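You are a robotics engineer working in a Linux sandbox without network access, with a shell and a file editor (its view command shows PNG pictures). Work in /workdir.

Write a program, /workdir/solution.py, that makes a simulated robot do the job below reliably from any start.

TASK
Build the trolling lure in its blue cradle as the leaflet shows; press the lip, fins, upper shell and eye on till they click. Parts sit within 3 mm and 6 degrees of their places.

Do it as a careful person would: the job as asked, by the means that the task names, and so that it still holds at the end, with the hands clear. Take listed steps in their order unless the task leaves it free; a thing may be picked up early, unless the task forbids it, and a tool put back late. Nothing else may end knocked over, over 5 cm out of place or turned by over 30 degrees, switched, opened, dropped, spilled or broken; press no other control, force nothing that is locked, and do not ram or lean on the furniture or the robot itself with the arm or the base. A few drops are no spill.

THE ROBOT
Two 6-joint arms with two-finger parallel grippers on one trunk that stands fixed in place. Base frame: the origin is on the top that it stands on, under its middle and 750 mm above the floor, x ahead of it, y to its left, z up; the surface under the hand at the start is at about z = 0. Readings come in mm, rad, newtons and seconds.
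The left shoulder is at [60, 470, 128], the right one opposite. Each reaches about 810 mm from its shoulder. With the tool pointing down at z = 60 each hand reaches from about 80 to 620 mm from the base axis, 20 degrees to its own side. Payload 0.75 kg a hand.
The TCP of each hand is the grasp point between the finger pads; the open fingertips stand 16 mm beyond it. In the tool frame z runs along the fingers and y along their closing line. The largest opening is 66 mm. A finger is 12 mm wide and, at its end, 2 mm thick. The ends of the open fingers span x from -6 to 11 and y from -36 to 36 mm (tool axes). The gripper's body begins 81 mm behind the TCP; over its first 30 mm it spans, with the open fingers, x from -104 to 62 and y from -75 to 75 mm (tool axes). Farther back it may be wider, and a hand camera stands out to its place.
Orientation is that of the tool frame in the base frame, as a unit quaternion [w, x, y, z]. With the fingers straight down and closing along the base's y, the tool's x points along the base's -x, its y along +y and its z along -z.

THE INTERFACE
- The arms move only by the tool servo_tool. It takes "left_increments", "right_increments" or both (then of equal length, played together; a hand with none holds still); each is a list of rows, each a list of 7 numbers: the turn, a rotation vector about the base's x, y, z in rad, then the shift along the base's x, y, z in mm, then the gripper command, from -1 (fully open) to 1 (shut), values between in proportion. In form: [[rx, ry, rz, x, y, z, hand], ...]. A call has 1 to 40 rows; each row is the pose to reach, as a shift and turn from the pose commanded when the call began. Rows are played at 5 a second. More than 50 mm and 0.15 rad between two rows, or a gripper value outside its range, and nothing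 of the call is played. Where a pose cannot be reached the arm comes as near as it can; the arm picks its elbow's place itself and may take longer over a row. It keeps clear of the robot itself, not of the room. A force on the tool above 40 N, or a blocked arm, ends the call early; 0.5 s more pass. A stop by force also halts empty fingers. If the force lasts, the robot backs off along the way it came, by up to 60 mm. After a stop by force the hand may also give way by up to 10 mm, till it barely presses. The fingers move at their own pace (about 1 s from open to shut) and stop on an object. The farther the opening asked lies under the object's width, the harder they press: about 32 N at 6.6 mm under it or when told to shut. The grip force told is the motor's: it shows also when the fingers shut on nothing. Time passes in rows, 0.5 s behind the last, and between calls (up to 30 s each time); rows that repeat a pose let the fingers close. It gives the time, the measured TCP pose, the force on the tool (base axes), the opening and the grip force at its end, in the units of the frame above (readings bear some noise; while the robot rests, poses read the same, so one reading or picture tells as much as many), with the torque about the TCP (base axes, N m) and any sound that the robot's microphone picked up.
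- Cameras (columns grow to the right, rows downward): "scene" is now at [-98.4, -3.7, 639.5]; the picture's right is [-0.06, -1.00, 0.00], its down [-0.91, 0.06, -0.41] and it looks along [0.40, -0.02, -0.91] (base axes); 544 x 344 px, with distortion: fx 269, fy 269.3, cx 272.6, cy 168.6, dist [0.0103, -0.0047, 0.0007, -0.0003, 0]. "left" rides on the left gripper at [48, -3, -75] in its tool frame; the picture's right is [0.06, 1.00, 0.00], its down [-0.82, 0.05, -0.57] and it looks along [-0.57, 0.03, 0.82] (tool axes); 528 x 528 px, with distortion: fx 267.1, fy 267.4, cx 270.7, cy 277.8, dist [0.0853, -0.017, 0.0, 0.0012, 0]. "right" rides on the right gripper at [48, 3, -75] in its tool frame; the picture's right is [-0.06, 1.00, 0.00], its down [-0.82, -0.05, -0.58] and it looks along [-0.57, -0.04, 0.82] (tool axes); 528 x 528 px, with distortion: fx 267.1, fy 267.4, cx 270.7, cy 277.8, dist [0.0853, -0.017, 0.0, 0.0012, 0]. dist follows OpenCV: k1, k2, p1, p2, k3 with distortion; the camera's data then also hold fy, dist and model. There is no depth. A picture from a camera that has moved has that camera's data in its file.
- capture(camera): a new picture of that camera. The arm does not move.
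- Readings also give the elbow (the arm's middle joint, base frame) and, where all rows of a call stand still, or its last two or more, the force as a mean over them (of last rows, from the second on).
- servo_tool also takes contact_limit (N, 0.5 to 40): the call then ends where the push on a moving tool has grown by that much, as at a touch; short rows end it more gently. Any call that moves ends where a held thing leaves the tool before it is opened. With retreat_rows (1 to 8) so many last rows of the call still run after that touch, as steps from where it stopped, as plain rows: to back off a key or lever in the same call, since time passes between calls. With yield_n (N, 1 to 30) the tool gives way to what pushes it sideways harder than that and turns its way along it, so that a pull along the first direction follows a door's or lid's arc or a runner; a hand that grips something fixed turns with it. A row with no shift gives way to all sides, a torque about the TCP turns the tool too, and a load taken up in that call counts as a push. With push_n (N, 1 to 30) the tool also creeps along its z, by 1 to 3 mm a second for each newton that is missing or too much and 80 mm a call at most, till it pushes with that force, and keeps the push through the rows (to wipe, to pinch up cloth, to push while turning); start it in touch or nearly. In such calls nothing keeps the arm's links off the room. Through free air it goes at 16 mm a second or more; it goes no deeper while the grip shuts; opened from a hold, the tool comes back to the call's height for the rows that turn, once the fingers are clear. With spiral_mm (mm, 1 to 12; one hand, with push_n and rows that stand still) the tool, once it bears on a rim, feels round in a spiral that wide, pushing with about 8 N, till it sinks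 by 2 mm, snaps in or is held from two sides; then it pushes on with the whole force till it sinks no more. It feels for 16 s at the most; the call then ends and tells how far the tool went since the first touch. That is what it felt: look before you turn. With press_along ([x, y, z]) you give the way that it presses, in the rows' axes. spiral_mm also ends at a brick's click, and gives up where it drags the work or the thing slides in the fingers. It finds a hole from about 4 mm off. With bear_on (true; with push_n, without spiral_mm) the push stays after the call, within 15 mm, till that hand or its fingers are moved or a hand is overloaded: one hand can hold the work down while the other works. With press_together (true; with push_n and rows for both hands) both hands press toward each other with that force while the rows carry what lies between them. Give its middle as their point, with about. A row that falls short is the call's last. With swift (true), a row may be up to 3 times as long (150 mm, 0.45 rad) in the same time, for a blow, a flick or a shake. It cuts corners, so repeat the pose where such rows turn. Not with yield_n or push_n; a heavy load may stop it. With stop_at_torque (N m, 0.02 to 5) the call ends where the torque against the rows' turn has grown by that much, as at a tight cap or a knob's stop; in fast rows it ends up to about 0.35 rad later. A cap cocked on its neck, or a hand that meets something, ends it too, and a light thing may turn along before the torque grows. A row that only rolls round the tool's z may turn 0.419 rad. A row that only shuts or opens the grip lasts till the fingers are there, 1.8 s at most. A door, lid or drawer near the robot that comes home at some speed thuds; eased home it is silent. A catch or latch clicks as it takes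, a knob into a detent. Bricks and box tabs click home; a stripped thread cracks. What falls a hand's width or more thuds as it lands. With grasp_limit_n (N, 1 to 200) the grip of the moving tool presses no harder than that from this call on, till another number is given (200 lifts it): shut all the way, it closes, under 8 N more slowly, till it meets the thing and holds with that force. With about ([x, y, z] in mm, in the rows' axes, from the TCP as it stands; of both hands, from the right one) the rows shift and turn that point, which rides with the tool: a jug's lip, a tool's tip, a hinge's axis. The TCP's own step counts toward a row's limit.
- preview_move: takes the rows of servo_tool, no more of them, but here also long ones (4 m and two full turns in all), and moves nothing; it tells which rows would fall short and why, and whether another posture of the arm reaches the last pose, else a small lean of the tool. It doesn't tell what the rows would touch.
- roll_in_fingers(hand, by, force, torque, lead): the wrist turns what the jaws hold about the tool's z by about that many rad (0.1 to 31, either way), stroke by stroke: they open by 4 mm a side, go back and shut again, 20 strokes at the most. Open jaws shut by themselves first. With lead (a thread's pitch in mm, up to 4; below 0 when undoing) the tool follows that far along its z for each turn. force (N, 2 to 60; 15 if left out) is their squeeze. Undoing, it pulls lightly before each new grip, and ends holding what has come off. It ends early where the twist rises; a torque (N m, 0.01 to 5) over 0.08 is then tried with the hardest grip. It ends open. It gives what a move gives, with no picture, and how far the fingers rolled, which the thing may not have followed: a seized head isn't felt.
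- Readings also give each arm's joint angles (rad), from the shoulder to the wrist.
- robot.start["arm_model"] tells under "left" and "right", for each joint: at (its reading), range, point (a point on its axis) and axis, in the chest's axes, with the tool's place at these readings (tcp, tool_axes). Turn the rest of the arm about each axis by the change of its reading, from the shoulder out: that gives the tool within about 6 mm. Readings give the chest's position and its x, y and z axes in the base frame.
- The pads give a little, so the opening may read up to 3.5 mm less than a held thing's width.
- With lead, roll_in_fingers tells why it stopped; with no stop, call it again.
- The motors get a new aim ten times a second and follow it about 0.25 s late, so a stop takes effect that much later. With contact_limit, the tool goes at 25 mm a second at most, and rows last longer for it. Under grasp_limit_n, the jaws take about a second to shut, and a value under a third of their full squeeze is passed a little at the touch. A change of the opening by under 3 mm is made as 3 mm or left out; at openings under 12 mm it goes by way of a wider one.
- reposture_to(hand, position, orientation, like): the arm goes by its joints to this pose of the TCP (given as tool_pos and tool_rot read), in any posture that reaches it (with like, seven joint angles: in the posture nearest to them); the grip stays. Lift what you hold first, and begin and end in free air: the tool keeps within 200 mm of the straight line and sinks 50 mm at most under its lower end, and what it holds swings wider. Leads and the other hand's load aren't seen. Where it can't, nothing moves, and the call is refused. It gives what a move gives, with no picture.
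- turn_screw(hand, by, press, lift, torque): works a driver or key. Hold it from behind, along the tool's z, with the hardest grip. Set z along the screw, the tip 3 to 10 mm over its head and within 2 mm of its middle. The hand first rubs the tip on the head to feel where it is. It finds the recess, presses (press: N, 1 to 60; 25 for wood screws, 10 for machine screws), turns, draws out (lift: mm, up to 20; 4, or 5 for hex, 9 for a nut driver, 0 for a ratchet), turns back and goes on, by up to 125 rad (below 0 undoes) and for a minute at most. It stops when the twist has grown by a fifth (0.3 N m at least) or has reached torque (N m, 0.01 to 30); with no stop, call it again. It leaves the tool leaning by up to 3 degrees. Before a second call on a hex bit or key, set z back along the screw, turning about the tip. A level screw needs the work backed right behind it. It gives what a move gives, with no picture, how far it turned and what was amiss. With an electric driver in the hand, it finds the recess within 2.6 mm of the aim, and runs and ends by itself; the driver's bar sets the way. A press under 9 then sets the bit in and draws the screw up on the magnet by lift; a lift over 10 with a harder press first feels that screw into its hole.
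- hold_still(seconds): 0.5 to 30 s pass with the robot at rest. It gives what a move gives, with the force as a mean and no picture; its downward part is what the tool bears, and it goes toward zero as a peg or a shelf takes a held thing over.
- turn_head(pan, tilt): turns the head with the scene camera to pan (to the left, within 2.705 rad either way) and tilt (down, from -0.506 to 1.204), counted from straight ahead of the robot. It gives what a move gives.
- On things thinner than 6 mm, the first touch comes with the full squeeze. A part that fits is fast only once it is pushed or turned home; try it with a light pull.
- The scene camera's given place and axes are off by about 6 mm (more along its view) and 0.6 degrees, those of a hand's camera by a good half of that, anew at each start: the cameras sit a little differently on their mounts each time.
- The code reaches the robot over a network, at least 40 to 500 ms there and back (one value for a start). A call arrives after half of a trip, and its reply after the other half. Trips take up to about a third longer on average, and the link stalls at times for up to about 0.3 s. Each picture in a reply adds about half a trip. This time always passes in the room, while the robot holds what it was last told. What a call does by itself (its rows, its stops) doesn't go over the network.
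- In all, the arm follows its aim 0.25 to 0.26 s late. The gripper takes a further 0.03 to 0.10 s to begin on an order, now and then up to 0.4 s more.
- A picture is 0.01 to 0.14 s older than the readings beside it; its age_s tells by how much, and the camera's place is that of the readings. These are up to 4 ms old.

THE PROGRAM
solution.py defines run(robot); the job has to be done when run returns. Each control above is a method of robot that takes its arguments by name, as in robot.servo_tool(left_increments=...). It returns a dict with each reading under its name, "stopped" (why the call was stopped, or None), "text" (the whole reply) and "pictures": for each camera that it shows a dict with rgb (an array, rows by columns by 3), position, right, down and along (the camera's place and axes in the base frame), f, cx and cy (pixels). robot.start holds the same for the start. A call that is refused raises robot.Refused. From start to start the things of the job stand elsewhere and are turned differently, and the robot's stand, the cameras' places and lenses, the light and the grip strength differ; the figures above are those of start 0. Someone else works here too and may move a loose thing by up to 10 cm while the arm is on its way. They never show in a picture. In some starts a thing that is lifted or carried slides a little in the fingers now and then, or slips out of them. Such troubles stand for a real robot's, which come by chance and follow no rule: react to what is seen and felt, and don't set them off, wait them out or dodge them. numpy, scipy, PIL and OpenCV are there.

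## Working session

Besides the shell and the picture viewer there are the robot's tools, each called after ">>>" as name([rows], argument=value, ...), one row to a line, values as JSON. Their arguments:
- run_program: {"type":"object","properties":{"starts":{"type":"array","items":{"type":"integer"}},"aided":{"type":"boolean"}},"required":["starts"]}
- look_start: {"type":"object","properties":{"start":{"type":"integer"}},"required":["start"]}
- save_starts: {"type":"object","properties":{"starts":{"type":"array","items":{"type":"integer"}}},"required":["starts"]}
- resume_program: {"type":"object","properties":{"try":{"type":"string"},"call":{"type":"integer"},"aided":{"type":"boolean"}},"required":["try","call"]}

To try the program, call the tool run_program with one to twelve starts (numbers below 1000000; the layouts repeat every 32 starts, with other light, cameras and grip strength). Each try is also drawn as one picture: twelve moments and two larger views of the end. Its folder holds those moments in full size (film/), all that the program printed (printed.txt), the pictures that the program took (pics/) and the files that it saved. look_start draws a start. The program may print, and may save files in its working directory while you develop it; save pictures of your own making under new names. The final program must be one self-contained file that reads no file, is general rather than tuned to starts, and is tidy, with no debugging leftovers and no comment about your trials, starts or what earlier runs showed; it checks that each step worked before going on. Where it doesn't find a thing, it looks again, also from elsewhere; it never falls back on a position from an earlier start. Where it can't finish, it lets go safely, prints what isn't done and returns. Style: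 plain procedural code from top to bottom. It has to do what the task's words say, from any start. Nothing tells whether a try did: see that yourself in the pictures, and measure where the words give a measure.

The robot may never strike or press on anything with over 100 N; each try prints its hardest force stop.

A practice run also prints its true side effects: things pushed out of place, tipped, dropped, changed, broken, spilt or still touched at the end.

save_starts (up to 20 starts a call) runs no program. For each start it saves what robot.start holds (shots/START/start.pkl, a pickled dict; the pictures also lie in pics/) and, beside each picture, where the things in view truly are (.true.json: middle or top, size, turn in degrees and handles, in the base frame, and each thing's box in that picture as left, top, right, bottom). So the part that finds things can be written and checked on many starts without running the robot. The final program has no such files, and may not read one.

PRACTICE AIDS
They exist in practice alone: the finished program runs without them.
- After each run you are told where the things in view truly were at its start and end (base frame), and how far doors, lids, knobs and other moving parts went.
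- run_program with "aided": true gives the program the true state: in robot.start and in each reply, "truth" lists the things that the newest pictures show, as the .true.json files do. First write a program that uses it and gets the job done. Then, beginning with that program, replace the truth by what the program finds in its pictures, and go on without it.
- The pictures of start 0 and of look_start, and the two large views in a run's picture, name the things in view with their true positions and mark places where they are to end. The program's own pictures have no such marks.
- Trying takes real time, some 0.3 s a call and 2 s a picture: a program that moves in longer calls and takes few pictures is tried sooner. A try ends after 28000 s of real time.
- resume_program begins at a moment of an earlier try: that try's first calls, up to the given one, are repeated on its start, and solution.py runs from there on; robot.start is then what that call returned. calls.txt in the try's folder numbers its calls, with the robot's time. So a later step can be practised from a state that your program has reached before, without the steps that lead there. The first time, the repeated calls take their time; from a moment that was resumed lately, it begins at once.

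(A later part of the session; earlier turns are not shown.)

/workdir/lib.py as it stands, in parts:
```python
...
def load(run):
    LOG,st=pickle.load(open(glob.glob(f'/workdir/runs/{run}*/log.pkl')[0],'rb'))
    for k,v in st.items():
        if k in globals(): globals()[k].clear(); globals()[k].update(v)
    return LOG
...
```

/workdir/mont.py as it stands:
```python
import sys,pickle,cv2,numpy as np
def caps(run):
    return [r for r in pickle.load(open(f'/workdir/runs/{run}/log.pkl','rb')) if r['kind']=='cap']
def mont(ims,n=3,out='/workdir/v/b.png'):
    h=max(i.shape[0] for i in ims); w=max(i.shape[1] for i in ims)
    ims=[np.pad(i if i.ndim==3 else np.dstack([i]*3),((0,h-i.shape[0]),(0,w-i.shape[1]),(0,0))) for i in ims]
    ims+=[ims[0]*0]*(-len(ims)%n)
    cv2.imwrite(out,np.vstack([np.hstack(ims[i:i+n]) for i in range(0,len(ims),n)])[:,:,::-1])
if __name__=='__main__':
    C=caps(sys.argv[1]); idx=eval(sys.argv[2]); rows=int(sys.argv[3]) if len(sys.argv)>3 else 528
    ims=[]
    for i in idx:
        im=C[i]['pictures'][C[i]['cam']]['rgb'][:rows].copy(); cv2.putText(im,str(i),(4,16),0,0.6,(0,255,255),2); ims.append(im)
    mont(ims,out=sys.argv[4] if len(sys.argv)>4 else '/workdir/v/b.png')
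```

```bash
cd /workdir; cat src/a_frames.py src/b_arm.py
```

```text
"""Builds the trolling lure in its cradle.

Lengths are in mm, angles in rad. Poses are 4 x 4 matrices in the mat's frame (origin under the
mat's middle, x away from the robot, y toward the cradle's nose, z up from the table) unless they
are called readings, which are in the robot's base frame.
"""
import cv2
import numpy as np
from scipy.spatial import ConvexHull, cKDTree
from scipy.spatial.transform import Rotation

HANDS = ('left', 'right')
OTHER = {'left': 'right', 'right': 'left'}
UP = np.array([0.0, 0.0, 1.0])
DOWN = np.diag([-1.0, 1.0, -1.0])


# ---------------------------------------------------------------- frames

def unit(v):
    v = np.asarray(v, float)
    return v / (np.linalg.norm(v, axis=-1, keepdims=True) + 1e-12)


def spin(axis, angle):
    """Rotation matrices about x, y or z (axis 0, 1 or 2)."""
    i, j = (axis + 1) % 3, (axis + 2) % 3
    R = np.zeros(np.shape(angle) + (3, 3))
    R[..., axis, axis] = 1
    R[..., i, i] = R[..., j, j] = np.cos(angle)
    R[..., j, i] = np.sin(angle)
    R[..., i, j] = -np.sin(angle)
    return R


def turn(vector):
    vector = np.asarray(vector, float)
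    return Rotation.from_rotvec(vector.reshape(-1, 3)).as_matrix().reshape(vector.shape + (3,))


def turn_vector(R):
    return Rotation.from_matrix(R.reshape(-1, 3, 3)).as_rotvec().reshape(R.shape[:-1])


def pose(place=(0, 0, 0), R=np.eye(3)):
    place = np.asarray(place, float)
    T = np.zeros(np.broadcast_shapes(place.shape[:-1], R.shape[:-2]) + (4, 4))
    T[..., :3, :3], T[..., :3, 3], T[..., 3, 3] = R, place, 1
    return T


def inverse(T):
    return np.linalg.inv(T)


def nudged(T, step):
    """T turned by step[:3] and shifted by step[3:], both in its own axes."""
    return T @ pose(step[..., 3:], turn(step[..., :3]))


def gap(A, B):
    """The step that nudges A to B."""
    D = inverse(A) @ B
    return np.concatenate([turn_vector(D[..., :3, :3]), D[..., :3, 3]], -1)


def shifted(T, by):
    return pose(by) @ T


def carry(T, points):
    return points @ np.swapaxes(T[..., :3, :3], -1, -2) + T[..., None, :3, 3]


def displaced(T, step):
    """T turned about its own origin by step[:3] and shifted by step[3:], both in the outer axes."""
    return pose(T[..., :3, 3] + step[..., 3:], turn(step[..., :3]) @ T[..., :3, :3])


def displacement(A, B):
    return np.concatenate([turn_vector(B[..., :3, :3] @ inverse(A[..., :3, :3])), B[..., :3, 3] - A[..., :3, 3]], -1)


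def box(*ranges):
    return np.stack(np.meshgrid(*ranges), -1).reshape(-1, 3).astype(float)


# ---------------------------------------------------------------- the arms

JOINT_LOW = np.array([-2.9, -1.2, 0.3, -1.5, 0.4, -2.9])
JOINT_HIGH = np.array([2.9, 1.35, 2.7, 1.5, 2.12, 2.9])
FRICTION_BAND = np.array([2.8, 18.0, 8.5, 1.5, 4.0, 1.5]) / 1000
# The tool's own frame has the axes of the reading and its origin between the fingers' ends.
FINGER_ENDS = np.array([4.2, 0.0, 16.0])
# How far off each may be: joint zeros, sag, the base on the mat, the camera on its mount, the fingers.
CALIBRATION_SPREAD = np.array([.03] * 6 + [.015] * 3 + [.005, .005, .02, 10, 10, 2] + [.006] * 3 + [3] * 3
                              + [.7, 2, .7])
POSE_NOISE = np.array([.0012] * 3 + [.2] * 3)
ARMS = {}


def read_pose(reply, hand):
    w, x, y, z = reply[hand + '_tool_rot']
    return pose(reply[hand + '_tool_pos'], Rotation.from_quat([x, y, z, w]).as_matrix())


def forward(hand, q):
    """The reading that belongs to these joint angles."""
    upper, fore, tool = ARMS[hand]['links']
    A = spin(2, q[..., 0]) @ spin(1, q[..., 1])
    B = A @ spin(1, q[..., 2])
    R = B @ spin(2, q[..., 3]) @ spin(1, q[..., 4]) @ spin(2, q[..., 5])
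    return pose(ARMS[hand]['shoulder'] + upper * A[..., 2] + fore * B[..., 2] + tool * R[..., 2], R)


def backward(hand, reading):
    """The joint angles of a reading; out of reach, the elbow comes out straight."""
    upper, fore, tool = ARMS[hand]['links']
    wrist = reading[..., :3, 3] - tool * reading[..., :3, 2] - ARMS[hand]['shoulder']
    waist = np.arctan2(wrist[..., 1], wrist[..., 0])
    bend = np.arccos(np.clip(((wrist ** 2).sum(-1) - upper ** 2 - fore ** 2) / (2 * upper * fore), -1, 1))
    lean = (np.arctan2(np.hypot(wrist[..., 0], wrist[..., 1]), wrist[..., 2])
            - np.arctan2(fore * np.sin(bend), upper + fore * np.cos(bend)))
    W = spin(1, -lean - bend) @ spin(2, -waist) @ reading[..., :3, :3]
    return np.stack([waist, lean, bend, np.arctan2(W[..., 1, 2], W[..., 0, 2]),
                     np.arccos(np.clip(W[..., 2, 2], -1, 1)), np.arctan2(W[..., 2, 1], -W[..., 2, 0])], -1)


def joint_errors(q, calibration):
    errors = calibration[..., :6] + 0 * q
    upper, fore = np.sin(q[..., 1]), np.sin(q[..., 1] + q[..., 2])
    errors[..., 1] += calibration[..., 6] * upper + calibration[..., 7] * fore
    errors[..., 2] += calibration[..., 8] * fore
    return errors


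def base_pose(hand, calibration):
    """Takes the base frame to the mat's frame, with corrections about the hand's shoulder."""
    shoulder = pose(ARMS[hand]['shoulder'])
    return ARMS[hand]['base'] @ nudged(shoulder, calibration[..., 9:15]) @ inverse(shoulder)


def true_pose(hand, q, calibration):
    return (base_pose(hand, calibration) @ forward(hand, q + joint_errors(q, calibration))
            @ pose(FINGER_ENDS + calibration[..., 21:]))


def lens_pose(hand, q, calibration):
    return true_pose(hand, q, calibration) @ nudged(ARMS[hand]['mount'], calibration[..., 15:21])


def tool(hand):
    """Where the hand truly is."""
    return true_pose(hand, ARMS[hand]['q'], ARMS[hand]['calibration'])


def joints_for(hand, T):
    calibration = ARMS[hand]['calibration']
    q = backward(hand, inverse(base_pose(hand, calibration)) @ T @ pose(-FINGER_ENDS - calibration[21:]))
    return q - joint_errors(q, calibration)


def joint_room(hand, T):
    """How far the joints stay from their limits at T; below zero it is out of reach."""
    q = joints_for(hand, T)
    return np.minimum(q - JOINT_LOW, JOINT_HIGH - q).min(-1)


def slopes(function, x, size):
    """The value of a function of many rows at x, and its derivatives along the last axis."""
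    values = function(x + np.vstack([0 * size, np.diag(size)]))
    return values[0], np.moveaxis(values[1:] - values[0], 0, -1) / size


def calibrate(hand):
    """Fits the arm's errors to all that its camera has told about its own place."""
    arm = ARMS[hand]
    q, seen, certainty = (np.array(column) for column in zip(*arm['sightings']))
    x = arm['calibration']
    for attempt in range(3):
        miss, J = slopes(lambda c: gap(seen, lens_pose(hand, q, c[:, None])), x, CALIBRATION_SPREAD / 100)
        surprise = np.einsum('ni,nij,nj->n', miss, certainty, miss)
        W = certainty / (1 + surprise / 12)[:, None, None] if attempt else certainty
        H = np.einsum('nia,nij,njb->ab', J, W, J, optimize=True) + np.diag(CALIBRATION_SPREAD ** -2)
        g = np.einsum('nia,nij,nj->a', J, W, miss, optimize=True) + x / CALIBRATION_SPREAD ** 2
        H[15:21, 15:21] += arm['mount certainty']
        g[15:21] += arm['mount certainty'] @ (x[15:21] - arm['mount error'])
        x = x - np.linalg.solve(H, g)
    arm['calibration'], arm['doubt'] = x, np.linalg.inv(H)


def meet_arms(robot):
    for hand in HANDS:
        model = robot.start['arm_model'][hand]
        points = np.array([model['point'][k] for k in (1, 3, 5)] + [model['tcp']])
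        reading = read_pose(robot.start, hand)
        ARMS[hand] = {
            'shoulder': points[0] + robot.start['chest position'],
            'links': np.linalg.norm(np.diff(points, axis=0), axis=1),
            'mount': inverse(reading @ pose(FINGER_ENDS)) @ picture_pose(robot.start['pictures'][hand]),
            'base': pose(), 'calibration': np.zeros(24), 'doubt': np.diag(CALIBRATION_SPREAD ** 2),
            'mount error': np.zeros(6), 'mount certainty': np.zeros((6, 6)), 'sightings': [],
            'slack': np.zeros(6), 'grip': -1.0, 'width': robot.start[hand + '_gripper_width']}
        ARMS[hand]['q'] = backward(hand, reading)


# ---------------------------------------------------------------- moving
#
# Each joint rests somewhere inside a band of friction about its command. 'slack' follows how far
# the command is ahead of the joint, so that a move can take up that play.

def note_reply(reply, hand=None, commanded=0.0):
    for side in HANDS:
        arm = ARMS[side]
        q = backward(side, read_pose(reply, side))
        arm['slack'] = arm['slack'] + (commanded if side == hand else 0) - (q - arm['q'])
        arm['slack'] = np.clip(arm['slack'], -FRICTION_BAND, FRICTION_BAND)
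        arm['q'], arm['width'] = q, reply[side + '_gripper_width']
    return reply


def play(robot, hand, path, hold=1, **options):
    """Commands a path of readings, which begins at the present command."""
    arm = ARMS[hand]
    aim = arm['q'] + arm['slack']
    start = forward(hand, aim)
    path = np.concatenate([path] + [path[-1:]] * hold)
    rows = np.c_[turn_vector(path[:, :3, :3] @ start[:3, :3].T).round(5),
                 (path[:, :3, 3] - start[:3, 3]).round(3), np.full(len(path), arm['grip'])]
    reply = robot.servo_tool(**{hand + '_increments': rows.tolist()}, **options)
    note_reply(reply, hand, backward(hand, path[-1]) - aim)
    if reply['stopped']:
        arm['slack'] = np.zeros(6)
    return reply


def slide(robot, hand, by, pace=4.0, hold=1, **options):
    """Shifts the command along a line, without turning it."""
    arm = ARMS[hand]
    by = np.asarray(by, float) @ base_pose(hand, arm['calibration'])[:3, :3]
    count = int(np.clip(np.ceil(np.linalg.norm(by) / pace), 1, 40 - hold))
    path = shifted(forward(hand, arm['q'] + arm['slack']), np.outer(np.arange(1, count + 1) / count, by))
    return play(robot, hand, path, hold, **options)


def move(robot, hand, T, pace=30.0):
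    """Goes to T along a straight line, with the wrist turning the way its joints allow."""
    arm = ARMS[hand]
    goal = joints_for(hand, T)
    while True:
        aim = arm['q'] + arm['slack']
        ahead = np.clip(arm['slack'] + 3 * (goal - arm['q']), -FRICTION_BAND, FRICTION_BAND)
        ends = forward(hand, np.array([aim, goal + ahead]))
        line = ends[1, :3, 3] - ends[0, :3, 3]
        swing = turn_vector(forward(hand, np.linspace(aim, goal, 21)[1:])[:, :3, :3]
                            @ inverse(forward(hand, np.linspace(aim, goal, 21)[:-1])[:, :3, :3]))
        count = int(max(np.linalg.norm(line) / pace, 20 * np.linalg.norm(swing, axis=1).max() / 0.11)) + 2
        share = np.arange(1, count + 1) / count
        share = (share - 0.25 * np.sin(2 * np.pi * share) / (2 * np.pi))[:38, None]
        path = forward(hand, aim + share * (goal + ahead - aim))
        path[:, :3, 3] = ends[0, :3, 3] + share * line
        reply = play(robot, hand, path, 2)
        if reply['stopped'] or count <= 38:
            return reply


def shift_command(hand, wanted):
    """The shift of the command that takes up the joints' play and then moves the tool as wanted."""
    arm = ARMS[hand]
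    T = tool(hand)
    J = slopes(lambda q: gap(T, true_pose(hand, q, arm['calibration'])), arm['q'], np.full(6, 1e-4))[1]
    to_joints, to_tool = np.linalg.inv(J)[:, 3:] @ T[:3, :3].T, T[:3, :3] @ J[3:]
    by = np.array(wanted, float)
    for _ in range(60):
        ahead = arm['slack'] + to_joints @ by
        by += 0.4 * (wanted - to_tool @ (ahead - np.clip(ahead, -FRICTION_BAND, FRICTION_BAND)))
    return by


def settle(robot, hand, T, within=0.3, tries=8):
    """Brings the tool from nearby to T in small steps; tells whether it got there."""
    for _ in range(2):
        if np.linalg.norm(gap(tool(hand), T)[:3]) > 0.02:
            move(robot, hand, T, 8.0)
    for _ in range(tries):
        miss = T[:3, 3] - tool(hand)[:3, 3]
        if np.hypot(miss[0], miss[1]) < within and abs(miss[2]) < 2 * within:
            return True
        slide(robot, hand, shift_command(hand, miss), hold=2)
    return False


def open_to(robot, hand, width):
    ARMS[hand]['grip'] = float(np.clip(1 - width / 33, -1, 1))
    return slide(robot, hand, (0, 0, 0), hold=1)
```

```bash
cd /workdir; cat src/c_sight.py
```

```text
# ---------------------------------------------------------------- the kit's fixed parts

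BRIGHT, DARK, LINE, EITHER = 1, -1, 0, 2      # what an edge has on its inner side
MAT_HALF, MAT_TOP = np.array([145.0, 310.0]), 10.0
# Flat tops as x, y, length along x, length along y, height.
PLATE = (-72, 3, 83.5, 245.5, 21.7)
HOLDERS = ([(-105, y, 23, 23, 16) for y in (270, 220)] + [(-53, y, 21, 21, 16) for y in (270, 220)]
           + [(8, y, 18.6, 18.6, 20.8) for y in (270, 220, 170)] + [(22, y, 17, 18, 20.3) for y in (100, 38, -24)]
           + [(28, -120.8, 14, 38, 21.8), (28, -150.8, 14, 14, 24), (28, -231.7, 12, 12, 20)]
           + [(x, y, 16, 16, 22.5) for x, y in ((-24, -260.7), (-75, -197.3), (-105, -262.6))]
           + [(x, y, 12, 12, 18) for x, y in ((-45, -257.6), (-55, -189.8), (-105, -237.7))])
POSTS = ([(-71, y, 12, 6, 41.5) for y in (111.5, -107.4)]
         + [(-72 + side * out, y, 7, 8, 40) for y, out in ((78, 26.1), (24, 30), (-36, 25.7), (-88, 17.3))
            for side in (-1, 1)])


def kit_edges():
    """Points on the kit's edges: place, outward direction, brighter side (0: a line), warm or cold."""
    rows = []
    tops = ([(top, 1, 1) for top in HOLDERS] + [(top, 1, 0) for top in POSTS]
            + [(PLATE, 1, -1), ((0, 0, *2 * MAT_HALF, MAT_TOP), -1, 0)])
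    for (x, y, *size, z), bright, warm in tops:
        for axis in (0, 1):
            length = size[1 - axis]
            for along in np.linspace(-1, 1, int(max(3, min(length / 3, length / 8 + 6)))) * (length / 2 - 1.8):
                for out in (np.eye(3)[axis], -np.eye(3)[axis]):
                    rows.append([*(x, y, z) + out * size[axis] / 2 + along * np.eye(3)[1 - axis], *out, bright, warm])
    for x in np.arange(-135, 140, 20):
        for y in np.arange(-290, 300, 20):
            if abs(x - PLATE[0]) > 50 or abs(y - PLATE[1]) > 135:
                rows += [[x, y + 10, MAT_TOP, 1, 0, 0, 0, 0], [x + 10, y, MAT_TOP, 0, 1, 0, 0, 0]]
    rows = np.array(rows)
    return rows[:, :3], rows[:, 3:6], rows[:, 6], rows[:, 7]


KIT_POINTS, KIT_OUTWARD, KIT_BRIGHT, KIT_WARM = kit_edges()


# ---------------------------------------------------------------- pictures

def picture_pose(picture):
    u, _, v = np.linalg.svd(np.array([picture['right'], picture['down'], picture['along']], float).T)
    return pose(picture['position'], u @ v)


def make_view(picture, T):
    rgb = np.asarray(picture['rgb'])
    return {'rgb': rgb, 'pose': T, 'free': np.ones(rgb.shape[:2], np.uint8),
            'value': cv2.GaussianBlur(rgb.max(2).astype(np.float32), (0, 0), 0.8),
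            'focal': np.array([picture['f'], picture.get('fy', picture['f'])]),
            'centre': np.array([picture['cx'], picture['cy']]),
            'dist': np.array(picture.get('dist', [0.0] * 5), float)}


def project(view, points, T=None):
    seen = carry(inverse(view['pose'] if T is None else T), points)
    x, y = (seen[..., k] / np.maximum(seen[..., 2], 1.0) for k in (0, 1))
    r2 = np.minimum(x * x + y * y, 3.0)
    k1, k2, p1, p2, k3 = view['dist']
    radial = 1 + r2 * (k1 + r2 * (k2 + r2 * k3))
    return np.stack([x * radial + 2 * p1 * x * y + p2 * (r2 + 2 * x * x),
                     y * radial + 2 * p2 * x * y + p1 * (r2 + 2 * y * y)], -1) * view['focal'] + view['centre']


def rays(view, pixels):
    flat = (np.asarray(pixels, float).reshape(-1, 1, 2) - view['centre']) / view['focal']
    flat = cv2.undistortPoints(flat, np.eye(3), view['dist']).reshape(-1, 2)
    return unit(np.c_[flat, np.ones(len(flat))]) @ view['pose'][:3, :3].T


def on_level(view, pixels, height):
    eye, along = view['pose'][:3, 3], rays(view, pixels)
    return eye + along * ((height - eye[2]) / np.minimum(along[:, 2], -1e-3))[:, None]


def sample(image, pixels, smooth=True):
    """The image at these pixels, and zero outside it."""
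    flat = pixels.astype(np.float32).reshape(-1, 2)
    grid = np.resize(flat, (len(flat) // 1024 + 1, 1024, 2))
    values = cv2.remap(image, grid, None, cv2.INTER_LINEAR if smooth else cv2.INTER_NEAREST)
    return values.reshape(-1, *image.shape[2:])[:len(flat)].reshape(pixels.shape[:-1] + image.shape[2:])


def image_normals(view, points, along, outward):
    """Where edge points show, and the direction across the edge in the picture, pointing outward."""
    at, ahead, out = (project(view, points + step) for step in (0, 0.2 * along, 0.2 * outward))
    normal = unit((ahead - at)[:, ::-1] * [1, -1])
    return at, normal * np.where((normal * (out - at)).sum(1) < 0, -1, 1)[:, None]


def find_edges(image, at, normal, bright, reach):
    """The nearest strong edges or lines across the given pixels, and how much each counts."""
    steps = np.arange(-reach - 2.5, reach + 2.51, 0.5)
    aside = normal[:, ::-1] * [1, -1] * np.where(bright == LINE, 4.0, 1.0)[:, None]
    profile = sum(sample(image, (at + k * aside)[:, None] + steps[:, None] * normal[:, None])
                  for k in (-1, -0.5, 0, 0.5, 1)) / 5
    fall, kind = profile[:, 2:-6] - profile[:, 6:-2], bright[:, None]
    strength = np.select([kind == LINE, kind == EITHER],
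                         [profile[:, 4:-4] - (profile[:, :-8] + profile[:, 8:]) / 2, np.abs(fall)], fall * kind)
    before, here, after = strength[:, :-2], strength[:, 1:-1], strength[:, 2:]
    score = np.where((here >= before) & (here >= after), here, 0) * np.exp(-(steps[5:-5] / reach) ** 2)
    best = np.arange(len(at)), score.argmax(1)
    before, here, after = before[best], here[best], after[best]
    offset = steps[5:-5][best[1]] + np.clip((before - after) / np.minimum(before - 2 * here + after, -1e-6) / 4, -.5, .5)
    weight = np.where(bright == LINE, np.clip((here - 1) / 6, 0, 0.5) * (here < 25), np.clip((here - 4) / 15, 0, 1))
    return at + normal * offset[:, None], weight * (score[best] > 0)


def fit_camera(view, edges, expected, doubt, reaches):
    """Moves the view till the edges lie on those in its picture; tells how sure that is and the share found."""
    prior = np.linalg.inv(doubt)
    for reach in reaches:
        at, normal = image_normals(view, *edges[:3])
        use = (sample(view['free'], at, False) > 0) & ((edges[3] != LINE) | (reach < 5))
        if use.sum() < 12:
            return np.zeros((6, 6)), 0.0, 0.0
        points, normal, bright = edges[0][use], normal[use], edges[3][use]
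        found, weight = find_edges(view['value'], at[use], normal, bright, reach)
        for _ in range(3):
            miss, J = slopes(lambda d: ((project(view, points, nudged(view['pose'], d)) - found) * normal).sum(-1),
                             np.zeros(6), POSE_NOISE / 10)
            W = weight / (1 + (4 * miss / reach) ** 2) ** 2 * 8 / reach
            H = J.T @ (J * W[:, None])
            view['pose'] = nudged(view['pose'], -np.linalg.solve(
                H + prior, J.T @ (W * miss) + prior @ gap(expected, view['pose'])))
    agree = (weight / (1 + (miss / 0.7) ** 2))[bright != LINE].sum()
    return H, agree, agree / max((bright != LINE).sum(), 1)


def rough_camera_poses(view, count=6):
    """Turns of the camera that bring the wooden and blue edges near those in the picture."""
    at, normal = image_normals(view, KIT_POINTS, np.cross(UP, KIT_OUTWARD), KIT_OUTWARD)
    use = (KIT_WARM != 0) & (np.abs(at - view['centre']).max(1) < 290)
    warmth = cv2.GaussianBlur(view['rgb'][..., 0].astype(np.float32) - view['rgb'][..., 2], (0, 0), 3)
    rise = np.dstack([cv2.Sobel(warmth, cv2.CV_32F, *k) * view['free'] for k in ((1, 0), (0, 1))])
    J = slopes(lambda d: project(view, KIT_POINTS[use], view['pose'] @ pose(R=turn(d))), np.zeros(3), np.full(3, .01))[1]
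    angles = np.radians(np.arange(-8.8, 8.9, 0.8))
    turns = np.stack(np.meshgrid(angles, angles, angles[1::2]), -1).reshape(-1, 3)
    fall = -(sample(rise, at[use] + np.einsum('nca,ka->knc', J, turns), False) * normal[use]).sum(-1)
    score = np.tanh(fall * KIT_WARM[use] / 25).sum(1)
    best = []
    for _ in range(count):
        best.append(turns[score.argmax()])
        score[np.abs(turns - best[-1]).max(1) < 0.03] = -np.inf
    return view['pose'] @ pose(R=turn(best))


def loosened(certainty):
    """The certainty of a camera's pose, allowing for what no model of the arm holds."""
    noise = np.diag(POSE_NOISE ** 2)
    return np.linalg.inv(np.linalg.inv(certainty + np.linalg.inv(noise) / 1e4) + noise)


def look(robot, hand):
    """A picture of the hand's camera with its true pose. Each one improves the arm's calibration."""
    arm = ARMS[hand]
    picture = robot.capture(camera=hand)['pictures'][hand]
    reading = forward(hand, arm['q'])
    reading[:3, 3] = picture['position'] - reading[:3, :3] @ (arm['mount'][:3, 3] + FINGER_ENDS)
    q = backward(hand, reading)
    expected = lens_pose(hand, q, arm['calibration'])
    view = make_view(picture, expected)
    view['hand'], view['tool'] = hand, inverse(nudged(arm['mount'], arm['calibration'][15:21]))
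    mask_fingers(view, arm['width'])
    J = slopes(lambda c: gap(expected, lens_pose(hand, q, c)), arm['calibration'], CALIBRATION_SPREAD / 100)[1]
    doubt = J @ arm['doubt'] @ J.T + np.diag(POSE_NOISE ** 2)
    edges = KIT_POINTS, np.cross(UP, KIT_OUTWARD), KIT_OUTWARD, KIT_BRIGHT
    blur = np.sqrt(np.trace(doubt[:3, :3]) + np.trace(doubt[3:, 3:]) / expected[2, 3] ** 2) * view['focal'][0]
    fits = []
    for start in [expected] + (list(rough_camera_poses(view)) if blur > 6 else []):
        view['pose'] = start
        reaches = (12, 8, 5, 3, 2) if blur > 3 else (4, 3, 2)
        fits.append((*fit_camera(view, edges, expected, doubt, reaches), view['pose']))
    certainty, agree, view['share'], view['pose'] = max(fits, key=lambda fit: fit[1])
    if blur > 3 and (agree < 50 or view['share'] < 0.45):
        view['pose'] = expected
    elif agree > 15:
        arm['sightings'].append((q, view['pose'], loosened(certainty)))
        calibrate(hand)
    view['blur'], view['agree'], view['expected'] = blur, agree, expected
    return view


def mask_fingers(view, width):
    """Leaves out of the view's free part what the camera's own fingers hide, and the picture's rim."""
    view['free'][:6] = view['free'][-6:] = view['free'][:, :6] = view['free'][:, -6:] = 0
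    for side in (1, -1):
        for block in FINGER_BLOCKS:
            corners = project(view, (block + [0, width / 2, 0]) * [1, side, 1], inverse(view['tool']))
            hull = cv2.convexHull(np.clip(corners, -3000, 3000).astype(np.int32))
            cv2.fillConvexPoly(view['free'], hull, 0)
            cv2.polylines(view['free'], [hull], True, 0, 8 if ARMS[view['hand']]['mount certainty'].any() else 30)


FINGER_BLOCKS = [np.vstack([box((-5.3, 5.5), (0, 1), 0), box((-24, 16.5), (5, 24), -53)]),
                 box((-28, 20), (6, 85), (-53, -80))]


def finger_edges(width):
    """The fingers' outline as their own camera sees it."""
    rows = []
    for side in (1, -1):
        rows += [[5.5 + .207 * back, side * (width / 2 - .7 + .432 * back), -back, .207, side * .432, -1, 1, side, 0]
                 for back in np.arange(3, 32, 2)]
        if width > 8:
            rows += [[-5.25 - .349 * back, side * (width / 2 + .098 * back), -back, -.349, 0, -1, 0, -side, 0]
                     for back in np.arange(2, 36, 3)]
            rows += [[x, side * width / 2, 0, 1, 0, 0, 0, -side, 0] for x in np.arange(-4, 4, 1.5)]
    rows = np.array(rows)
    return rows[:, :3], rows[:, 3:6], rows[:, 6:], -np.ones(len(rows))


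def measure_fingers(view, hand):
    """Learns from a picture of the empty fingers where their camera sits; tells the share of them found."""
    arm = ARMS[hand]
    expected = inverse(view['tool'])
    doubt = arm['doubt'][15:21, 15:21] + np.diag(POSE_NOISE ** 2)
    view = dict(view, pose=expected, free=np.ones_like(view['free']))
    certainty, _, share = fit_camera(view, finger_edges(arm['width']), expected, doubt, (10, 6, 4, 3, 2))
    if share > 0.5:
        certainty = loosened(certainty)
        total = arm['mount certainty'] + certainty
        arm['mount error'] += np.linalg.solve(total, certainty @ (gap(arm['mount'], view['pose']) - arm['mount error']))
        arm['mount certainty'] = total
        calibrate(hand)
    return share


def find_mat(picture):
    """The mat's pose in the base frame, from the blue cradle in a scene picture, or None."""
    view = make_view(picture, picture_pose(picture))
    xs, ys = np.arange(-50, 700, 2.0), np.arange(-500, 500, 2.0)
    ground = np.stack([*np.meshgrid(xs, ys, indexing='ij'), np.full((len(xs), len(ys)), PLATE[4])], -1)
    rgb = sample(view['rgb'], project(view, ground.reshape(-1, 3))).reshape(ground.shape).astype(np.float32)
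    blue = cv2.GaussianBlur((rgb[..., 2] - rgb[..., 0]) / (rgb.sum(2) + 30), (0, 0), 1)
    blue -= np.median(blue[rgb.sum(2) > 0])
    fits = []
    for level in (0.06, 0.09, 0.12, 0.15):
        mask = cv2.morphologyEx((blue > level).astype(np.uint8), cv2.MORPH_CLOSE, np.ones((7, 7)))
        for outline in cv2.findContours(mask, cv2.RETR_EXTERNAL, cv2.CHAIN_APPROX_SIMPLE)[0]:
            (column, row), size, angle = cv2.minAreaRect(outline)
            fits.append((np.abs(2 * np.sort(size) - PLATE[2:4]).sum(), row, column, angle + 90 * (size[1] > size[0])))
    if not fits or min(fits)[0] > 35:
        return None
    _, row, column, angle = min(fits)
    yaw = -np.radians((angle + 90) % 180 - 90)
    return pose((xs[0] + 2 * row, ys[0] + 2 * column, 0), spin(2, yaw)) @ pose((-PLATE[0], -PLATE[1], 0))
```

```bash
cd /workdir; cat src/d_parts.py harness.py lib.py exp.py build.py
```

```text
# ---------------------------------------------------------------- the parts
#
# A part is a union of convex pieces, given by their corners. The lure's frame lies in the middle of
# the face between its shells, with y toward the nose and x toward the back.

def prism(corners, half):
    return np.array([(x, y, z) for x, y in corners for z in (-half, half)], float)


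def lathe(profile, count=20):
    """A body of revolution about z from (radius, height) pairs."""
    angle = np.arange(count) * 2 * np.pi / count
    grow = 2 / (1 + np.cos(np.pi / count))
    return np.vstack([np.c_[grow * r * np.cos(angle), grow * r * np.sin(angle), np.full(count, z)] for r, z in profile])


def circle(x, y, z, radius, bright):
    angle = np.arange(16) * np.pi / 8
    out = np.c_[np.cos(angle), np.sin(angle), 0 * angle]
    return np.c_[[x, y, z] + radius * out, out, np.full(16, bright)]


def border(corners, z, bright):
    """Edge points round a counter-clockwise polygon."""
    rows = []
    for a, b in zip(np.array(corners, float), np.roll(corners, -1, 0)):
        count = int(np.linalg.norm(b - a) / 4) + 1
        rows += [[*a + (b - a) * (k + 0.5) / count, z, *unit([b[1] - a[1], a[0] - b[0], 0]), bright]
                 for k in range(count)]
    return np.array(rows)


SHELL_WIDTHS = [(-106, 11.2), (-79, 16.5), (-54, 20.8), (-29, 24.3), (-4, 26.3), (21, 27.3), (46, 27), (66, 25.8),
                (81, 22.4), (93, 18), (101, 12.9), (106.2, 8.4)]
SHELL_RIM = [(w, y) for y, w in SHELL_WIDTHS] + [(-w, y) for y, w in SHELL_WIDTHS[::-1]]
DOME = np.array([(w * np.cos(a), y, 0.7 * w * np.sin(a)) for y, w in SHELL_WIDTHS for a in np.linspace(0, np.pi, 17)])
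SEATS = {
    'lead': [pose((-10, 40, 0)), pose((-10, 16, 0))],
    'brass': [pose((-9, -8, 0)), pose((-7, -30, 0))],
    'ball': [pose((11, y, 0)) for y in (60, 34, 8)],
    'swivel': [pose((2, 90, 0)), pose((-11, 64, 0), spin(2, np.pi / 2)), pose((-5, -52, 0), spin(2, np.pi / 2))],
    'lip': [pose((-9, 83, 0), spin(2, np.radians(40)))],
    'belly fin': [pose((-5, -74, 0))], 'back fin': [pose((13, -24, 0))], 'tail fin': [pose((0, -95, 0))],
    'upper shell': [pose()], 'eye': [pose((6, 80, 15))]}
HOLES = {'lead': 6.7, 'brass': 5.7, 'ball': 6.9, 'belly fin': 4.6, 'back fin': 4.6, 'tail fin': 4.6}
PEG = lathe([(3.7, -6), (4.5, -5.2), (4.5, 5.2), (3.7, 6)])
LIP_PADDLE = [(7, 16.5), (15.8, 24.5), (17.4, 36), (17.2, 41), (15, 45.6), (11.5, 48.4), (7, 49.5)]
TAIL_HALF = [(0, -13.3), (4.6, -13.3), (18.3, -33.3), (18.9, -35.5), (17.8, -38.2), (14.8, -39.6), (0, -35.8)]
RED, GREEN, YELLOW, GREY = (1, -1, 0), (-.8, 1.3, -.5), (.5, .5, -1), (.33, .34, .33)
# pieces; the mix of colours that sets the part off, and its side of the outline; edges on its top
SHAPES = {
    'lower shell': ([DOME * [1, 1, -1]], GREY, None, np.vstack(
        [border(SHELL_RIM, 0, BRIGHT)] + [circle(*T[:3, 3], r, DARK) for kind, r in HOLES.items() for T in SEATS[kind]]
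        + [border(carry(T, box((-5.3, 5.3), (-6.4, 6.4), 0))[[0, 1, 3, 2], :2], 0, DARK) for T in SEATS['swivel']])),
    'upper shell': ([DOME], GREY, EITHER, circle(6, 80, 15, 3.2, DARK)),
    'lead': ([lathe([(5.7, -11), (6.5, -10.2), (6.5, 10.2), (5.7, 11)])], GREY, EITHER, None),
    'brass': ([lathe([(4.7, -10), (5.5, -9.2), (5.5, 9.2), (4.7, 10)])], YELLOW, BRIGHT, None),
    'ball': ([lathe([(6.04 * np.sin(a), 6.04 * np.cos(a)) for a in np.linspace(0, np.pi, 11)])], GREY, EITHER, None),
    'swivel': ([lathe([(3.6, -6), (4.7, -4), (5, 0), (4.7, 4), (3.6, 6)]) @ spin(0, np.pi / 2),
                lathe([(1.2, 6), (1.2, 18)], 8) @ spin(0, np.pi / 2),
                lathe([(5, -1), (5.7, -.7), (6, 0), (5.7, .7), (5, 1)]) + [0, 23, 0]], GREY, EITHER, None),
    'lip': ([box((-1.5, 1.5), (0, 17), (-7, 7)),
             np.array([(x, y, side * z) for z, y in LIP_PADDLE for side in (-1, 1) for x in (-1.5, 1.5)])],
            GREY, EITHER, None),
    'belly fin': ([PEG, box((-14.5, 0), (-4.5, 4.5), (-1.5, 1.5)),
                   prism([(-15.5, 7.2), (-11.3, -19.5), (-21.5, -21), (-23.5, -20.1), (-30.4, -8.5), (-30.8, -5.5),
                          (-29.4, -3.4)], 1.5)], RED, BRIGHT, None),
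    'back fin': ([PEG, box((0, 14), (-4.5, 4.5), (-1.5, 1.5)),
                  prism([(14.9, 23.7), (30.5, 15.7), (32.5, 13.7), (33.2, 11), (25.3, -22.8), (23.7, -25.6), (21, -27),
                         (10.5, -29.9)], 1.5)], GREEN, BRIGHT, None),
    'tail fin': ([PEG, box((-4.5, 4.5), (-14, 0), (-1.5, 1.5)), prism(TAIL_HALF, 1.5),
                  prism(TAIL_HALF, 1.5) * [-1, 1, 1]], RED, BRIGHT, None),
    'eye': ([lathe([(6.4, 0), (7, 1), (7, 4.5), (6, 7), (4, 8.5), (0, 9.3)]), lathe([(3, -5), (3, 0)])],
            YELLOW, BRIGHT, None)}


def silhouette(kind, view, T):
    """Points of the part on its outline in a view, with their pixels, outward normals and kinds of edge."""
    pieces, _, bright, marks = SHAPES[kind]
    points, at, normal, hulls, owner = [], [], [], [], []
    for number, piece in enumerate(pieces if bright else []):
        pixels = project(view, carry(T, piece))
        order = cv2.convexHull(pixels.astype(np.float32), returnPoints=False).ravel()
        order = np.append(order, order[0])
        sides = np.diff(pixels[order], axis=0)
        length = np.r_[0, np.cumsum(np.linalg.norm(sides, axis=1))]
        count = int(np.clip(length[-1] / 3, 12, 120))
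        walk = np.interp((np.arange(count) + 0.5) / count * length[-1], length, np.arange(len(length)))
        side, share = walk.astype(int), (walk % 1)[:, None]
        outward = unit(sides[:, ::-1] * [1, -1])
        points.append(piece[order[side]] * (1 - share) + piece[order[side + 1]] * share)
        normal.append(outward[side])
        owner.append(np.full(count, number))
        hulls.append((outward, (outward * pixels[order[:-1]]).sum(1)))
    rows = np.zeros((0, 8))
    if bright:
        points, normal, owner = np.vstack(points), np.vstack(normal), np.concatenate(owner)
        at = project(view, carry(T, points))
        shown = np.all([((at + 1.5 * normal) @ outward.T - level).max(1) > 0 for outward, level in hulls], axis=0)
        rows = np.c_[points, at, normal, np.full(len(at), bright)][shown]
    if marks is not None and unit(view['pose'][:3, 3] - T[:3, 3]) @ T[:3, 2] > 0.25:
        outward = marks[:, 3:6] @ T[:3, :3].T
        at, normal = image_normals(view, carry(T, marks[:, :3]), np.cross(T[:3, 2], outward), outward)
        rows = np.vstack([rows, np.c_[marks[:, :3], at, normal, marks[:, 6]]])
    rows = rows[sample(view['free'], rows[:, 3:5], False) > 0]
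    return rows[:, :3], rows[:, 3:5], rows[:, 5:7], rows[:, 7]


def tinted(view, tint):
    if tint not in view:
        view[tint] = cv2.GaussianBlur(view['rgb'] @ np.array(tint, np.float32), (0, 0), 0.7)
    return view[tint]


def fit_part(kind, views, T, spread, reaches=(6, 4, 3, 2, 2), expected=None):
    """The part's pose that best fits its edges in the views, and the share of them that was found.

    spread tells how far it may be from the expected pose: about and along the mat's axes, or as a covariance."""
    expected = T if expected is None else expected
    prior = np.linalg.inv(np.diag(np.square(spread)) if np.ndim(spread) == 1 else spread)
    share = 0.0
    for reach in reaches:
        terms = []
        for view in views:
            points, at, normal, bright = silhouette(kind, view, T)
            if len(points) > 3:
                terms.append((view, points, normal, *find_edges(tinted(view, SHAPES[kind][1]), at, normal, bright, reach)))
        if not terms:
            return T, 0.0
        weight = np.concatenate([term[4] for term in terms])
        for _ in range(2):
            miss, J = slopes(lambda d: np.hstack([
                ((project(view, carry(displaced(T, d), points)) - found) * normal).sum(-1)
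                for view, points, normal, found, _ in terms]), np.zeros(6), POSE_NOISE / 10)
            W = weight / (1 + (3 * miss / reach) ** 2) ** 2 * 4 / reach ** 2
            T = displaced(T, -np.linalg.solve(J.T @ (J * W[:, None]) + prior,
                                              J.T @ (W * miss) + prior @ displacement(expected, T)))
        share = (weight / (1 + (miss / 0.9) ** 2)).mean()
    return T, share
import pickle, time, glob, os
np.set_printoptions(precision=2, suppress=True, linewidth=190)
LOG = {'calls': [], 'views': [], 'truth': None, 'n': 0, 't': 0, 'marks': []}
class Rec:
    def __init__(s, r):
        s.r = r; s.start = r.start; s.Refused = r.Refused; LOG['truth'] = r.start.get('truth'); LOG['truth0'] = LOG['truth']
        LOG['all'] = {}
    def __getattr__(s, name):
        f = getattr(s.r, name)
        def call(**k):
            rep = f(**k); LOG['n'] += 1; LOG['t'] = rep.get('t', LOG['t']); LOG['last'] = rep
            if rep.get('truth'): LOG['truth'] = rep['truth']
            LOG['calls'].append((LOG['n'], name, {a: (b if not a.endswith('increments') else (a[0], len(b), b[-1])) for a, b in k.items()},
                                 {a: b for a, b in rep.items() if a not in ('pictures', 'truth')}))
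            if rep.get('stopped'): print('  [%d] stopped: %s' % (LOG['n'], rep['stopped']))
            return rep
        return call
_look = look
def look(robot, hand, *a, **k):
    v = _look(robot, hand, *a, **k)
    LOG['views'].append(dict({a: b for a, b in v.items() if not (isinstance(b, np.ndarray) and b.size > 1000)}, n=LOG['n'], truth=LOG['truth'], tag=LOG.get('tag'),
                             tools={h: tool(h) for h in HANDS}, widths={h: ARMS[h]['width'] for h in HANDS}, qs={h: ARMS[h]['q'] for h in HANDS},
                             jpg=cv2.imencode('.png', v['rgb'])[1]))
    return v
STATE = ('ARMS', 'PARTS', 'WORLD')
def save():
    LOG.pop('last', None)
    pickle.dump((LOG, {k: globals()[k] for k in STATE if k in globals()}), open('log.pkl', 'wb'))
def mark(name):
    pickle.dump(({k: globals()[k] for k in STATE if k in globals()}, LOG['n'], LOG.get('offset')), open('mark_%s.pkl' % name, 'wb'))
    print('MARK', name, 'call', LOG['n'], 't', round(LOG['t']))
def restore(run, name):
    st, LOG['n'], LOG['offset'] = pickle.load(open('/workdir/runs/%s/mark_%s.pkl' % (run, name), 'rb'))
    for k, v in st.items(): globals()[k].clear(); globals()[k].update(v)
def truth(name=None):
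    if LOG.get('offset') is None:
        LOG['offset'] = np.array([t for t in LOG['truth0'] if t['name'] == 'upper lure shell'][0]['centre']) - [100, -140, 30]
    return [dict(t, centre=np.array(t['centre']) - LOG['offset']) for t in LOG['truth'] if name is None or name in t['name']]
def down(x, y, z, yaw=0, pitch=0, roll=0):
    return pose((x, y, z), spin(2, np.radians(yaw)) @ spin(1, np.radians(pitch)) @ spin(0, np.radians(roll)) @ DOWN)
def run(robot):
    robot = Rec(robot); t0 = time.time()
    try: experiment(robot)
    finally:
        save(); print('calls', LOG['n'], 'pics', len(LOG['views']), 'sim t', round(LOG['t']), 'real', round(time.time() - t0), 'cpu', round(time.process_time()))
def rep(h,T,tag=''):
    d=gap(T,tool(h)); return '%s e=%s r=%.1f'%(tag,(tool(h)[:3,3]-T[:3,3]).round(1),np.degrees(np.linalg.norm(d[:3])))
def dpark(robot,h):
    sg=1 if h=='left' else -1
    move(robot,h,ARMS[h]['base']@down(270,sg*330,175,-sg*35))
def dcal(robot,hands=HANDS):
    meet_arms(robot)
    M=find_mat(robot.start['pictures']['scene'])
    for h in HANDS: ARMS[h]['base']=inverse(M)
    for h in HANDS: dpark(robot,h)
    for h in hands:
        sg=1 if h=='left' else -1
        for i,(x,y,z,yaw,p,r) in enumerate([(-10,190,135,0,0,0),(-30,130,115,-70,0,0),(-40,220,95,60,0,0),(40,150,85,-130,0,0),(-60,200,80,0,20,0),(-40,10,90,-80,-30,0)]):
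            T=down(x,sg*y-(20 if sg<0 else 0),z,sg*yaw,p,sg*r)
            if joint_room(h,T)<0: continue
            move(robot,h,T); v=look(robot,h)
        dpark(robot,h); sh=[measure_fingers(look(robot,h),h)]
        open_to(robot,h,20); slide(robot,h,(0,0,0),hold=2); sh.append(measure_fingers(look(robot,h),h)); open_to(robot,h,66)
        print(h,np.round(sh,2),(ARMS[h]['calibration']*([1e3]*12+[1]*3+[1e3]*3+[1]*6)).round(1)[15:],np.sqrt(np.diag(ARMS[h]['doubt']))[18:])
    mark('cal')
def vpose(P,yaw,pitch=0,d=118,roll=0,ang=10):
    return down(*P,yaw,pitch,roll)@pose((-44+d*np.sin(np.radians(ang)),0,91-d*np.cos(np.radians(ang))))
def txt(r,h):
    skip=('left_','right_','left j','right j','chest','head','t:','truth')
    return 'w%.1f g%.0f F%s | '%(r[h+'_gripper_width'],r[h+'_grasp_force'],np.round(r[h+'_ft_force']))+' '.join(l for l in r['text'].split('\n') if not l.startswith(skip))[:420]
def step_to(robot,h,P,hold=2,**k):
    return slide(robot,h,shift_command(h,np.asarray(P)-tool(h)[:3,3]),hold=hold,**k)
def descend(robot,h,T,heights=(12,6,2.5,0)):
    for z in heights: r=step_to(robot,h,T[:3,3]+[0,0,z])
    return r
def travel(robot,h,T,z=75):
    if tool(h)[2,3]<z-8: step_to(robot,h,[*tool(h)[:2,3],z])
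    U=T.copy(); U[2,3]=max(z,T[2,3]); move(robot,h,U)
def grip(robot,h,force=200):
    ARMS[h]['grip']=1.0
    return slide(robot,h,(0,0,0),hold=3,grasp_limit_n=force)
def ps(T): return '%s r%s'%(T[:3,3].round(1),np.degrees(turn_vector(T[:3,:3])).round(1))
def tt(name): return ['%s y%d t%d'%(t['centre'].astype(int),t['yaw'],t['tilt']) for t in truth(name)]
WORLD=globals().get('WORLD',{})
import glob,pickle,time,sys,os,json
for _f in sorted(glob.glob('/workdir/src/*.py')): exec(compile(open(_f).read(),_f,'exec'))
from mont import mont
np.set_printoptions(precision=2,suppress=True,linewidth=190)
def dots(view,P,s=1,im=None,c=(0,255,255),gamma=1):
    if im is None: im=cv2.resize((255*(view['rgb']/255.)**gamma).astype(np.uint8),None,fx=s,fy=s,interpolation=cv2.INTER_CUBIC)
    for u in project(view,np.asarray(P,float)):
        if (np.abs(u)<900).all(): cv2.circle(im,tuple(((u+.5)*s-.5).round().astype(int)),1 if s>1 else 0,c,-1)
    return im
def load(run):
    LOG,st=pickle.load(open(glob.glob(f'/workdir/runs/{run}*/log.pkl')[0],'rb'))
    for k,v in st.items():
        if k in globals(): globals()[k].clear(); globals()[k].update(v)
    return LOG
def view_of(d):
    rgb=cv2.imdecode(d['jpg'],1); v=dict(d); v.update(rgb=rgb,free=np.ones(rgb.shape[:2],np.uint8),value=cv2.GaussianBlur(rgb.max(2).astype(np.float32),(0,0),0.8))
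    mask_fingers(v,d['widths'][d['hand']]); return v
def label(im,t):
    im=np.ascontiguousarray(im); cv2.putText(im,str(t),(4,16),0,0.55,(0,255,255),2); return im
def down(x, y, z, yaw=0, pitch=0, roll=0):
    return pose((x, y, z), spin(2, np.radians(yaw)) @ spin(1, np.radians(pitch)) @ spin(0, np.radians(roll)) @ DOWN)
def rect(v,T,a0,a1,b0,b1,s,grid=10,gamma=.6):
    """ortho onto plane z=0 of frame T; a=T.x to the right, b=T.y up"""
    a=np.arange(a0,a1,1/s); b=np.arange(b1,b0,-1/s); A,B=np.meshgrid(a,b); P=carry(T,np.stack([A,B,0*A],-1).reshape(-1,3))
    uv=project(v,P).reshape(*A.shape,2).astype(np.float32); im=cv2.remap((255*(v['rgb']/255.)**gamma).astype(np.uint8),uv,None,cv2.INTER_CUBIC)
    if grid: gridon(im,a0,a1,b0,b1,s,grid)
    return im
def gridon(im,a0,a1,b0,b1,s,grid):
    for x in np.arange(np.ceil(a0/grid)*grid,a1,grid):
        cv2.putText(im,str(int(x)),(int((x-a0)*s)-8,10),0,.38,(0,255,255),1)
        for y in np.arange(np.ceil(b0/grid)*grid,b1,grid): cv2.circle(im,(int(round((x-a0)*s)),int(round((b1-y)*s))),1,(0,255,255),-1)
    for y in np.arange(np.ceil(b0/grid)*grid,b1,grid): cv2.putText(im,str(int(y)),(0,int((b1-y)*s)+4),0,.38,(0,255,255),1)
def crop(v,kind,T,r=None,size=300,gamma=.7,also=()):
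    P=np.vstack(SHAPES[kind][0]); uv=project(v,carry(T,P)); c=(uv.max(0)+uv.min(0))/2; r=r or max((uv.max(0)-uv.min(0)).max()*.62,22); s=size/2/r
    im=cv2.warpAffine((255*(v['rgb']/255.)**gamma).astype(np.uint8),np.array([[s,0,size/2-s*c[0]],[0,s,size/2-s*c[1]]]),(size,size),flags=cv2.INTER_CUBIC)
    for k,TT,col in [(kind,T,(0,255,255))]+[(a,b,(255,0,255)) for a,b in also]:
        for u in silhouette(k,v,TT)[1]: cv2.circle(im,tuple(((u-c)*s+size/2).round().astype(int).clip(-999,999)),1,col,-1)
    return im
def ps(T): return '%s r%s'%(T[:3,3].round(1),np.degrees(turn_vector(T[:3,:3])).round(1))
def experiment(robot):
    restore('014_start4','lead'); h='left'; C=WORLD['lure']
    L=pickle.load(open('/workdir/runs/014_start4/log.pkl','rb'))[0]
    r=[c for c in L['calls'] if c[0]==84][0][3]
    H=inverse(true_pose(h,backward(h,read_pose(r,h)),ARMS[h]['calibration']))@pose((-80.7,300,21)); H[1,3]=0
    seat=C@SEATS['lead'][0]; rel=lambda:ps(inverse(seat)@tool(h)@H)
    slide(robot,h,(0,0,0))
    for off,kw in (((0,0),dict(push_n=6)),((2.0,1.0),dict(push_n=6,spiral_mm=4)),((-1,-1.5),dict(push_n=10,spiral_mm=3))):
        P=lambda z:carry(seat,np.array([[*off,z]]))[0]-(tool(h)@H)[:3,3]+tool(h)[:3,3]
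        for z in (18,15,13,12.5):
            step_to(robot,h,P(z)); print(' ',z,rel())
        t=LOG['t']; r=slide(robot,h,(0,0,0),hold=9,**kw); print(off,kw,rel(),'%.1f'%(r['t']-t),txt(r,h))
        v=look(robot,h); print(tt('lead'),tt('lower'))
        ARMS[h]['slack']*=0
        slide(robot,h,C[:3,2]*22,hold=2); print('up',rel())
import glob,sys
def source(): return ''.join(open(f).read() for f in sorted(glob.glob('/workdir/src/*.py')))
if __name__=='__main__':
    if len(sys.argv)>1:   # dev: python3 build.py exp.py
        open('/workdir/solution.py','w').write(source()+'\n\n'+open('/workdir/harness.py').read()+'\n\n'+open(sys.argv[1]).read())
    else: open('/workdir/solution.py','w').write(source())
    compile(open('/workdir/solution.py').read(),'solution.py','exec')
```

View /workdir/start0/pics/000_scene.png

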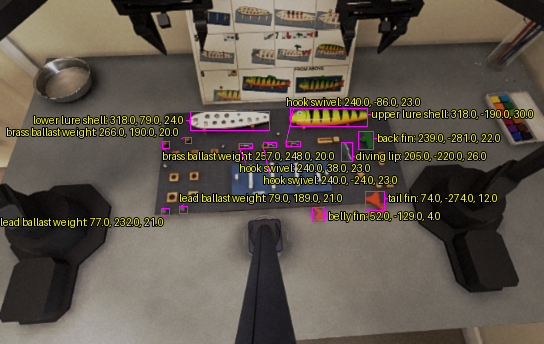

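```bash
cd /workdir; ls runs; ls runs/015_start4 runs/014_start4; cat mont.py; python3 - <<'E'
import json
for s in range(16):
    d=json.load(open(f'shots/{s}/pics/000_scene.true.json')) if __import__('os').path.exists(f'shots/{s}/pics/000_scene.true.json') else None
    if s==0: print(str(d)[:900])
E
ls shots/0 shots/0/pics; ls v | head -50
```

```text
002_start1
003_start0
004_start0
004_start13
005_start12
005_start4
006_start4
007_start13
007_start4
008_start4
009_start4
010_start4
011_start4
012_start12
012_start4
013_start12
013_start13
014_start4
015_start4
runs/014_start4:
calls.txt
film
film.png
log.pkl
mark_cal.pkl
mark_lead.pkl
mark_shell.pkl
pics
printed.txt
solution.py

runs/015_start4:
calls.txt
film
film.png
log.pkl
pics
printed.txt
solution.py
import sys,pickle,cv2,numpy as np
def caps(run):
    return [r for r in pickle.load(open(f'/workdir/runs/{run}/log.pkl','rb')) if r['kind']=='cap']
def mont(ims,n=3,out='/workdir/v/b.png'):
    h=max(i.shape[0] for i in ims); w=max(i.shape[1] for i in ims)
    ims=[np.pad(i if i.ndim==3 else np.dstack([i]*3),((0,h-i.shape[0]),(0,w-i.shape[1]),(0,0))) for i in ims]
    ims+=[ims[0]*0]*(-len(ims)%n)
    cv2.imwrite(out,np.vstack([np.hstack(ims[i:i+n]) for i in range(0,len(ims),n)])[:,:,::-1])
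if __name__=='__main__':
    C=caps(sys.argv[1]); idx=eval(sys.argv[2]); rows=int(sys.argv[3]) if len(sys.argv)>3 else 528
    ims=[]
    for i in idx:
        im=C[i]['pictures'][C[i]['cam']]['rgb'][:rows].copy(); cv2.putText(im,str(i),(4,16),0,0.6,(0,255,255),2); ims.append(im)
    mont(ims,out=sys.argv[4] if len(sys.argv)>4 else '/workdir/v/b.png')
{'time_s': 0.0, 'things': [{'name': 'lower lure shell', 'centre': [318.0, 79.0, 24.0], 'size': [212.0, 54.0, 19.0], 'yaw': -90.0, 'tilt': 0, 'foot_top_z': [15.0, 34.0], 'box': [190, 111, 269, 130]}, {'name': 'lead ballast weight', 'centre': [79.0, 189.0, 21.0], 'size': [13.0, 13.0, 22.0], 'yaw': -161.0, 'tilt': 0, 'foot_top_z': [10.0, 32.0], 'box': [179, 206, 187, 213]}, {'name': 'lead ballast weight', 'centre': [77.0, 232.0, 21.0], 'size': [13.0, 13.0, 22.0], 'yaw': 12.0, 'tilt': 0, 'foot_top_z': [10.0, 32.0], 'box': [161, 208, 169, 215]}, {'name': 'brass ballast weight', 'centre': [266.0, 190.0, 20.0], 'size': [11.0, 11.0, 20.0], 'yaw': 122.0, 'tilt': 0, 'foot_top_z': [10.0, 30.0], 'box': [185, 137, 191, 143]}, {'name': 'brass ballast weight', 'centre': [257.0, 248.0, 20.0], 'size': [11.0, 11.0, 20.0], 'yaw': -20.0, 'tilt': 0, 'foot_top_z': [10.0, 30.0], 'box': [162, 141, 169, 148]}, {
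shots/0:
pics
start.pkl

shots/0/pics:
000_left.json
000_left.png
000_left.true.json
000_right.json
000_right.png
000_right.true.json
000_scene.json
000_scene.png
000_scene.true.json
a.png
b.png
c.png
```

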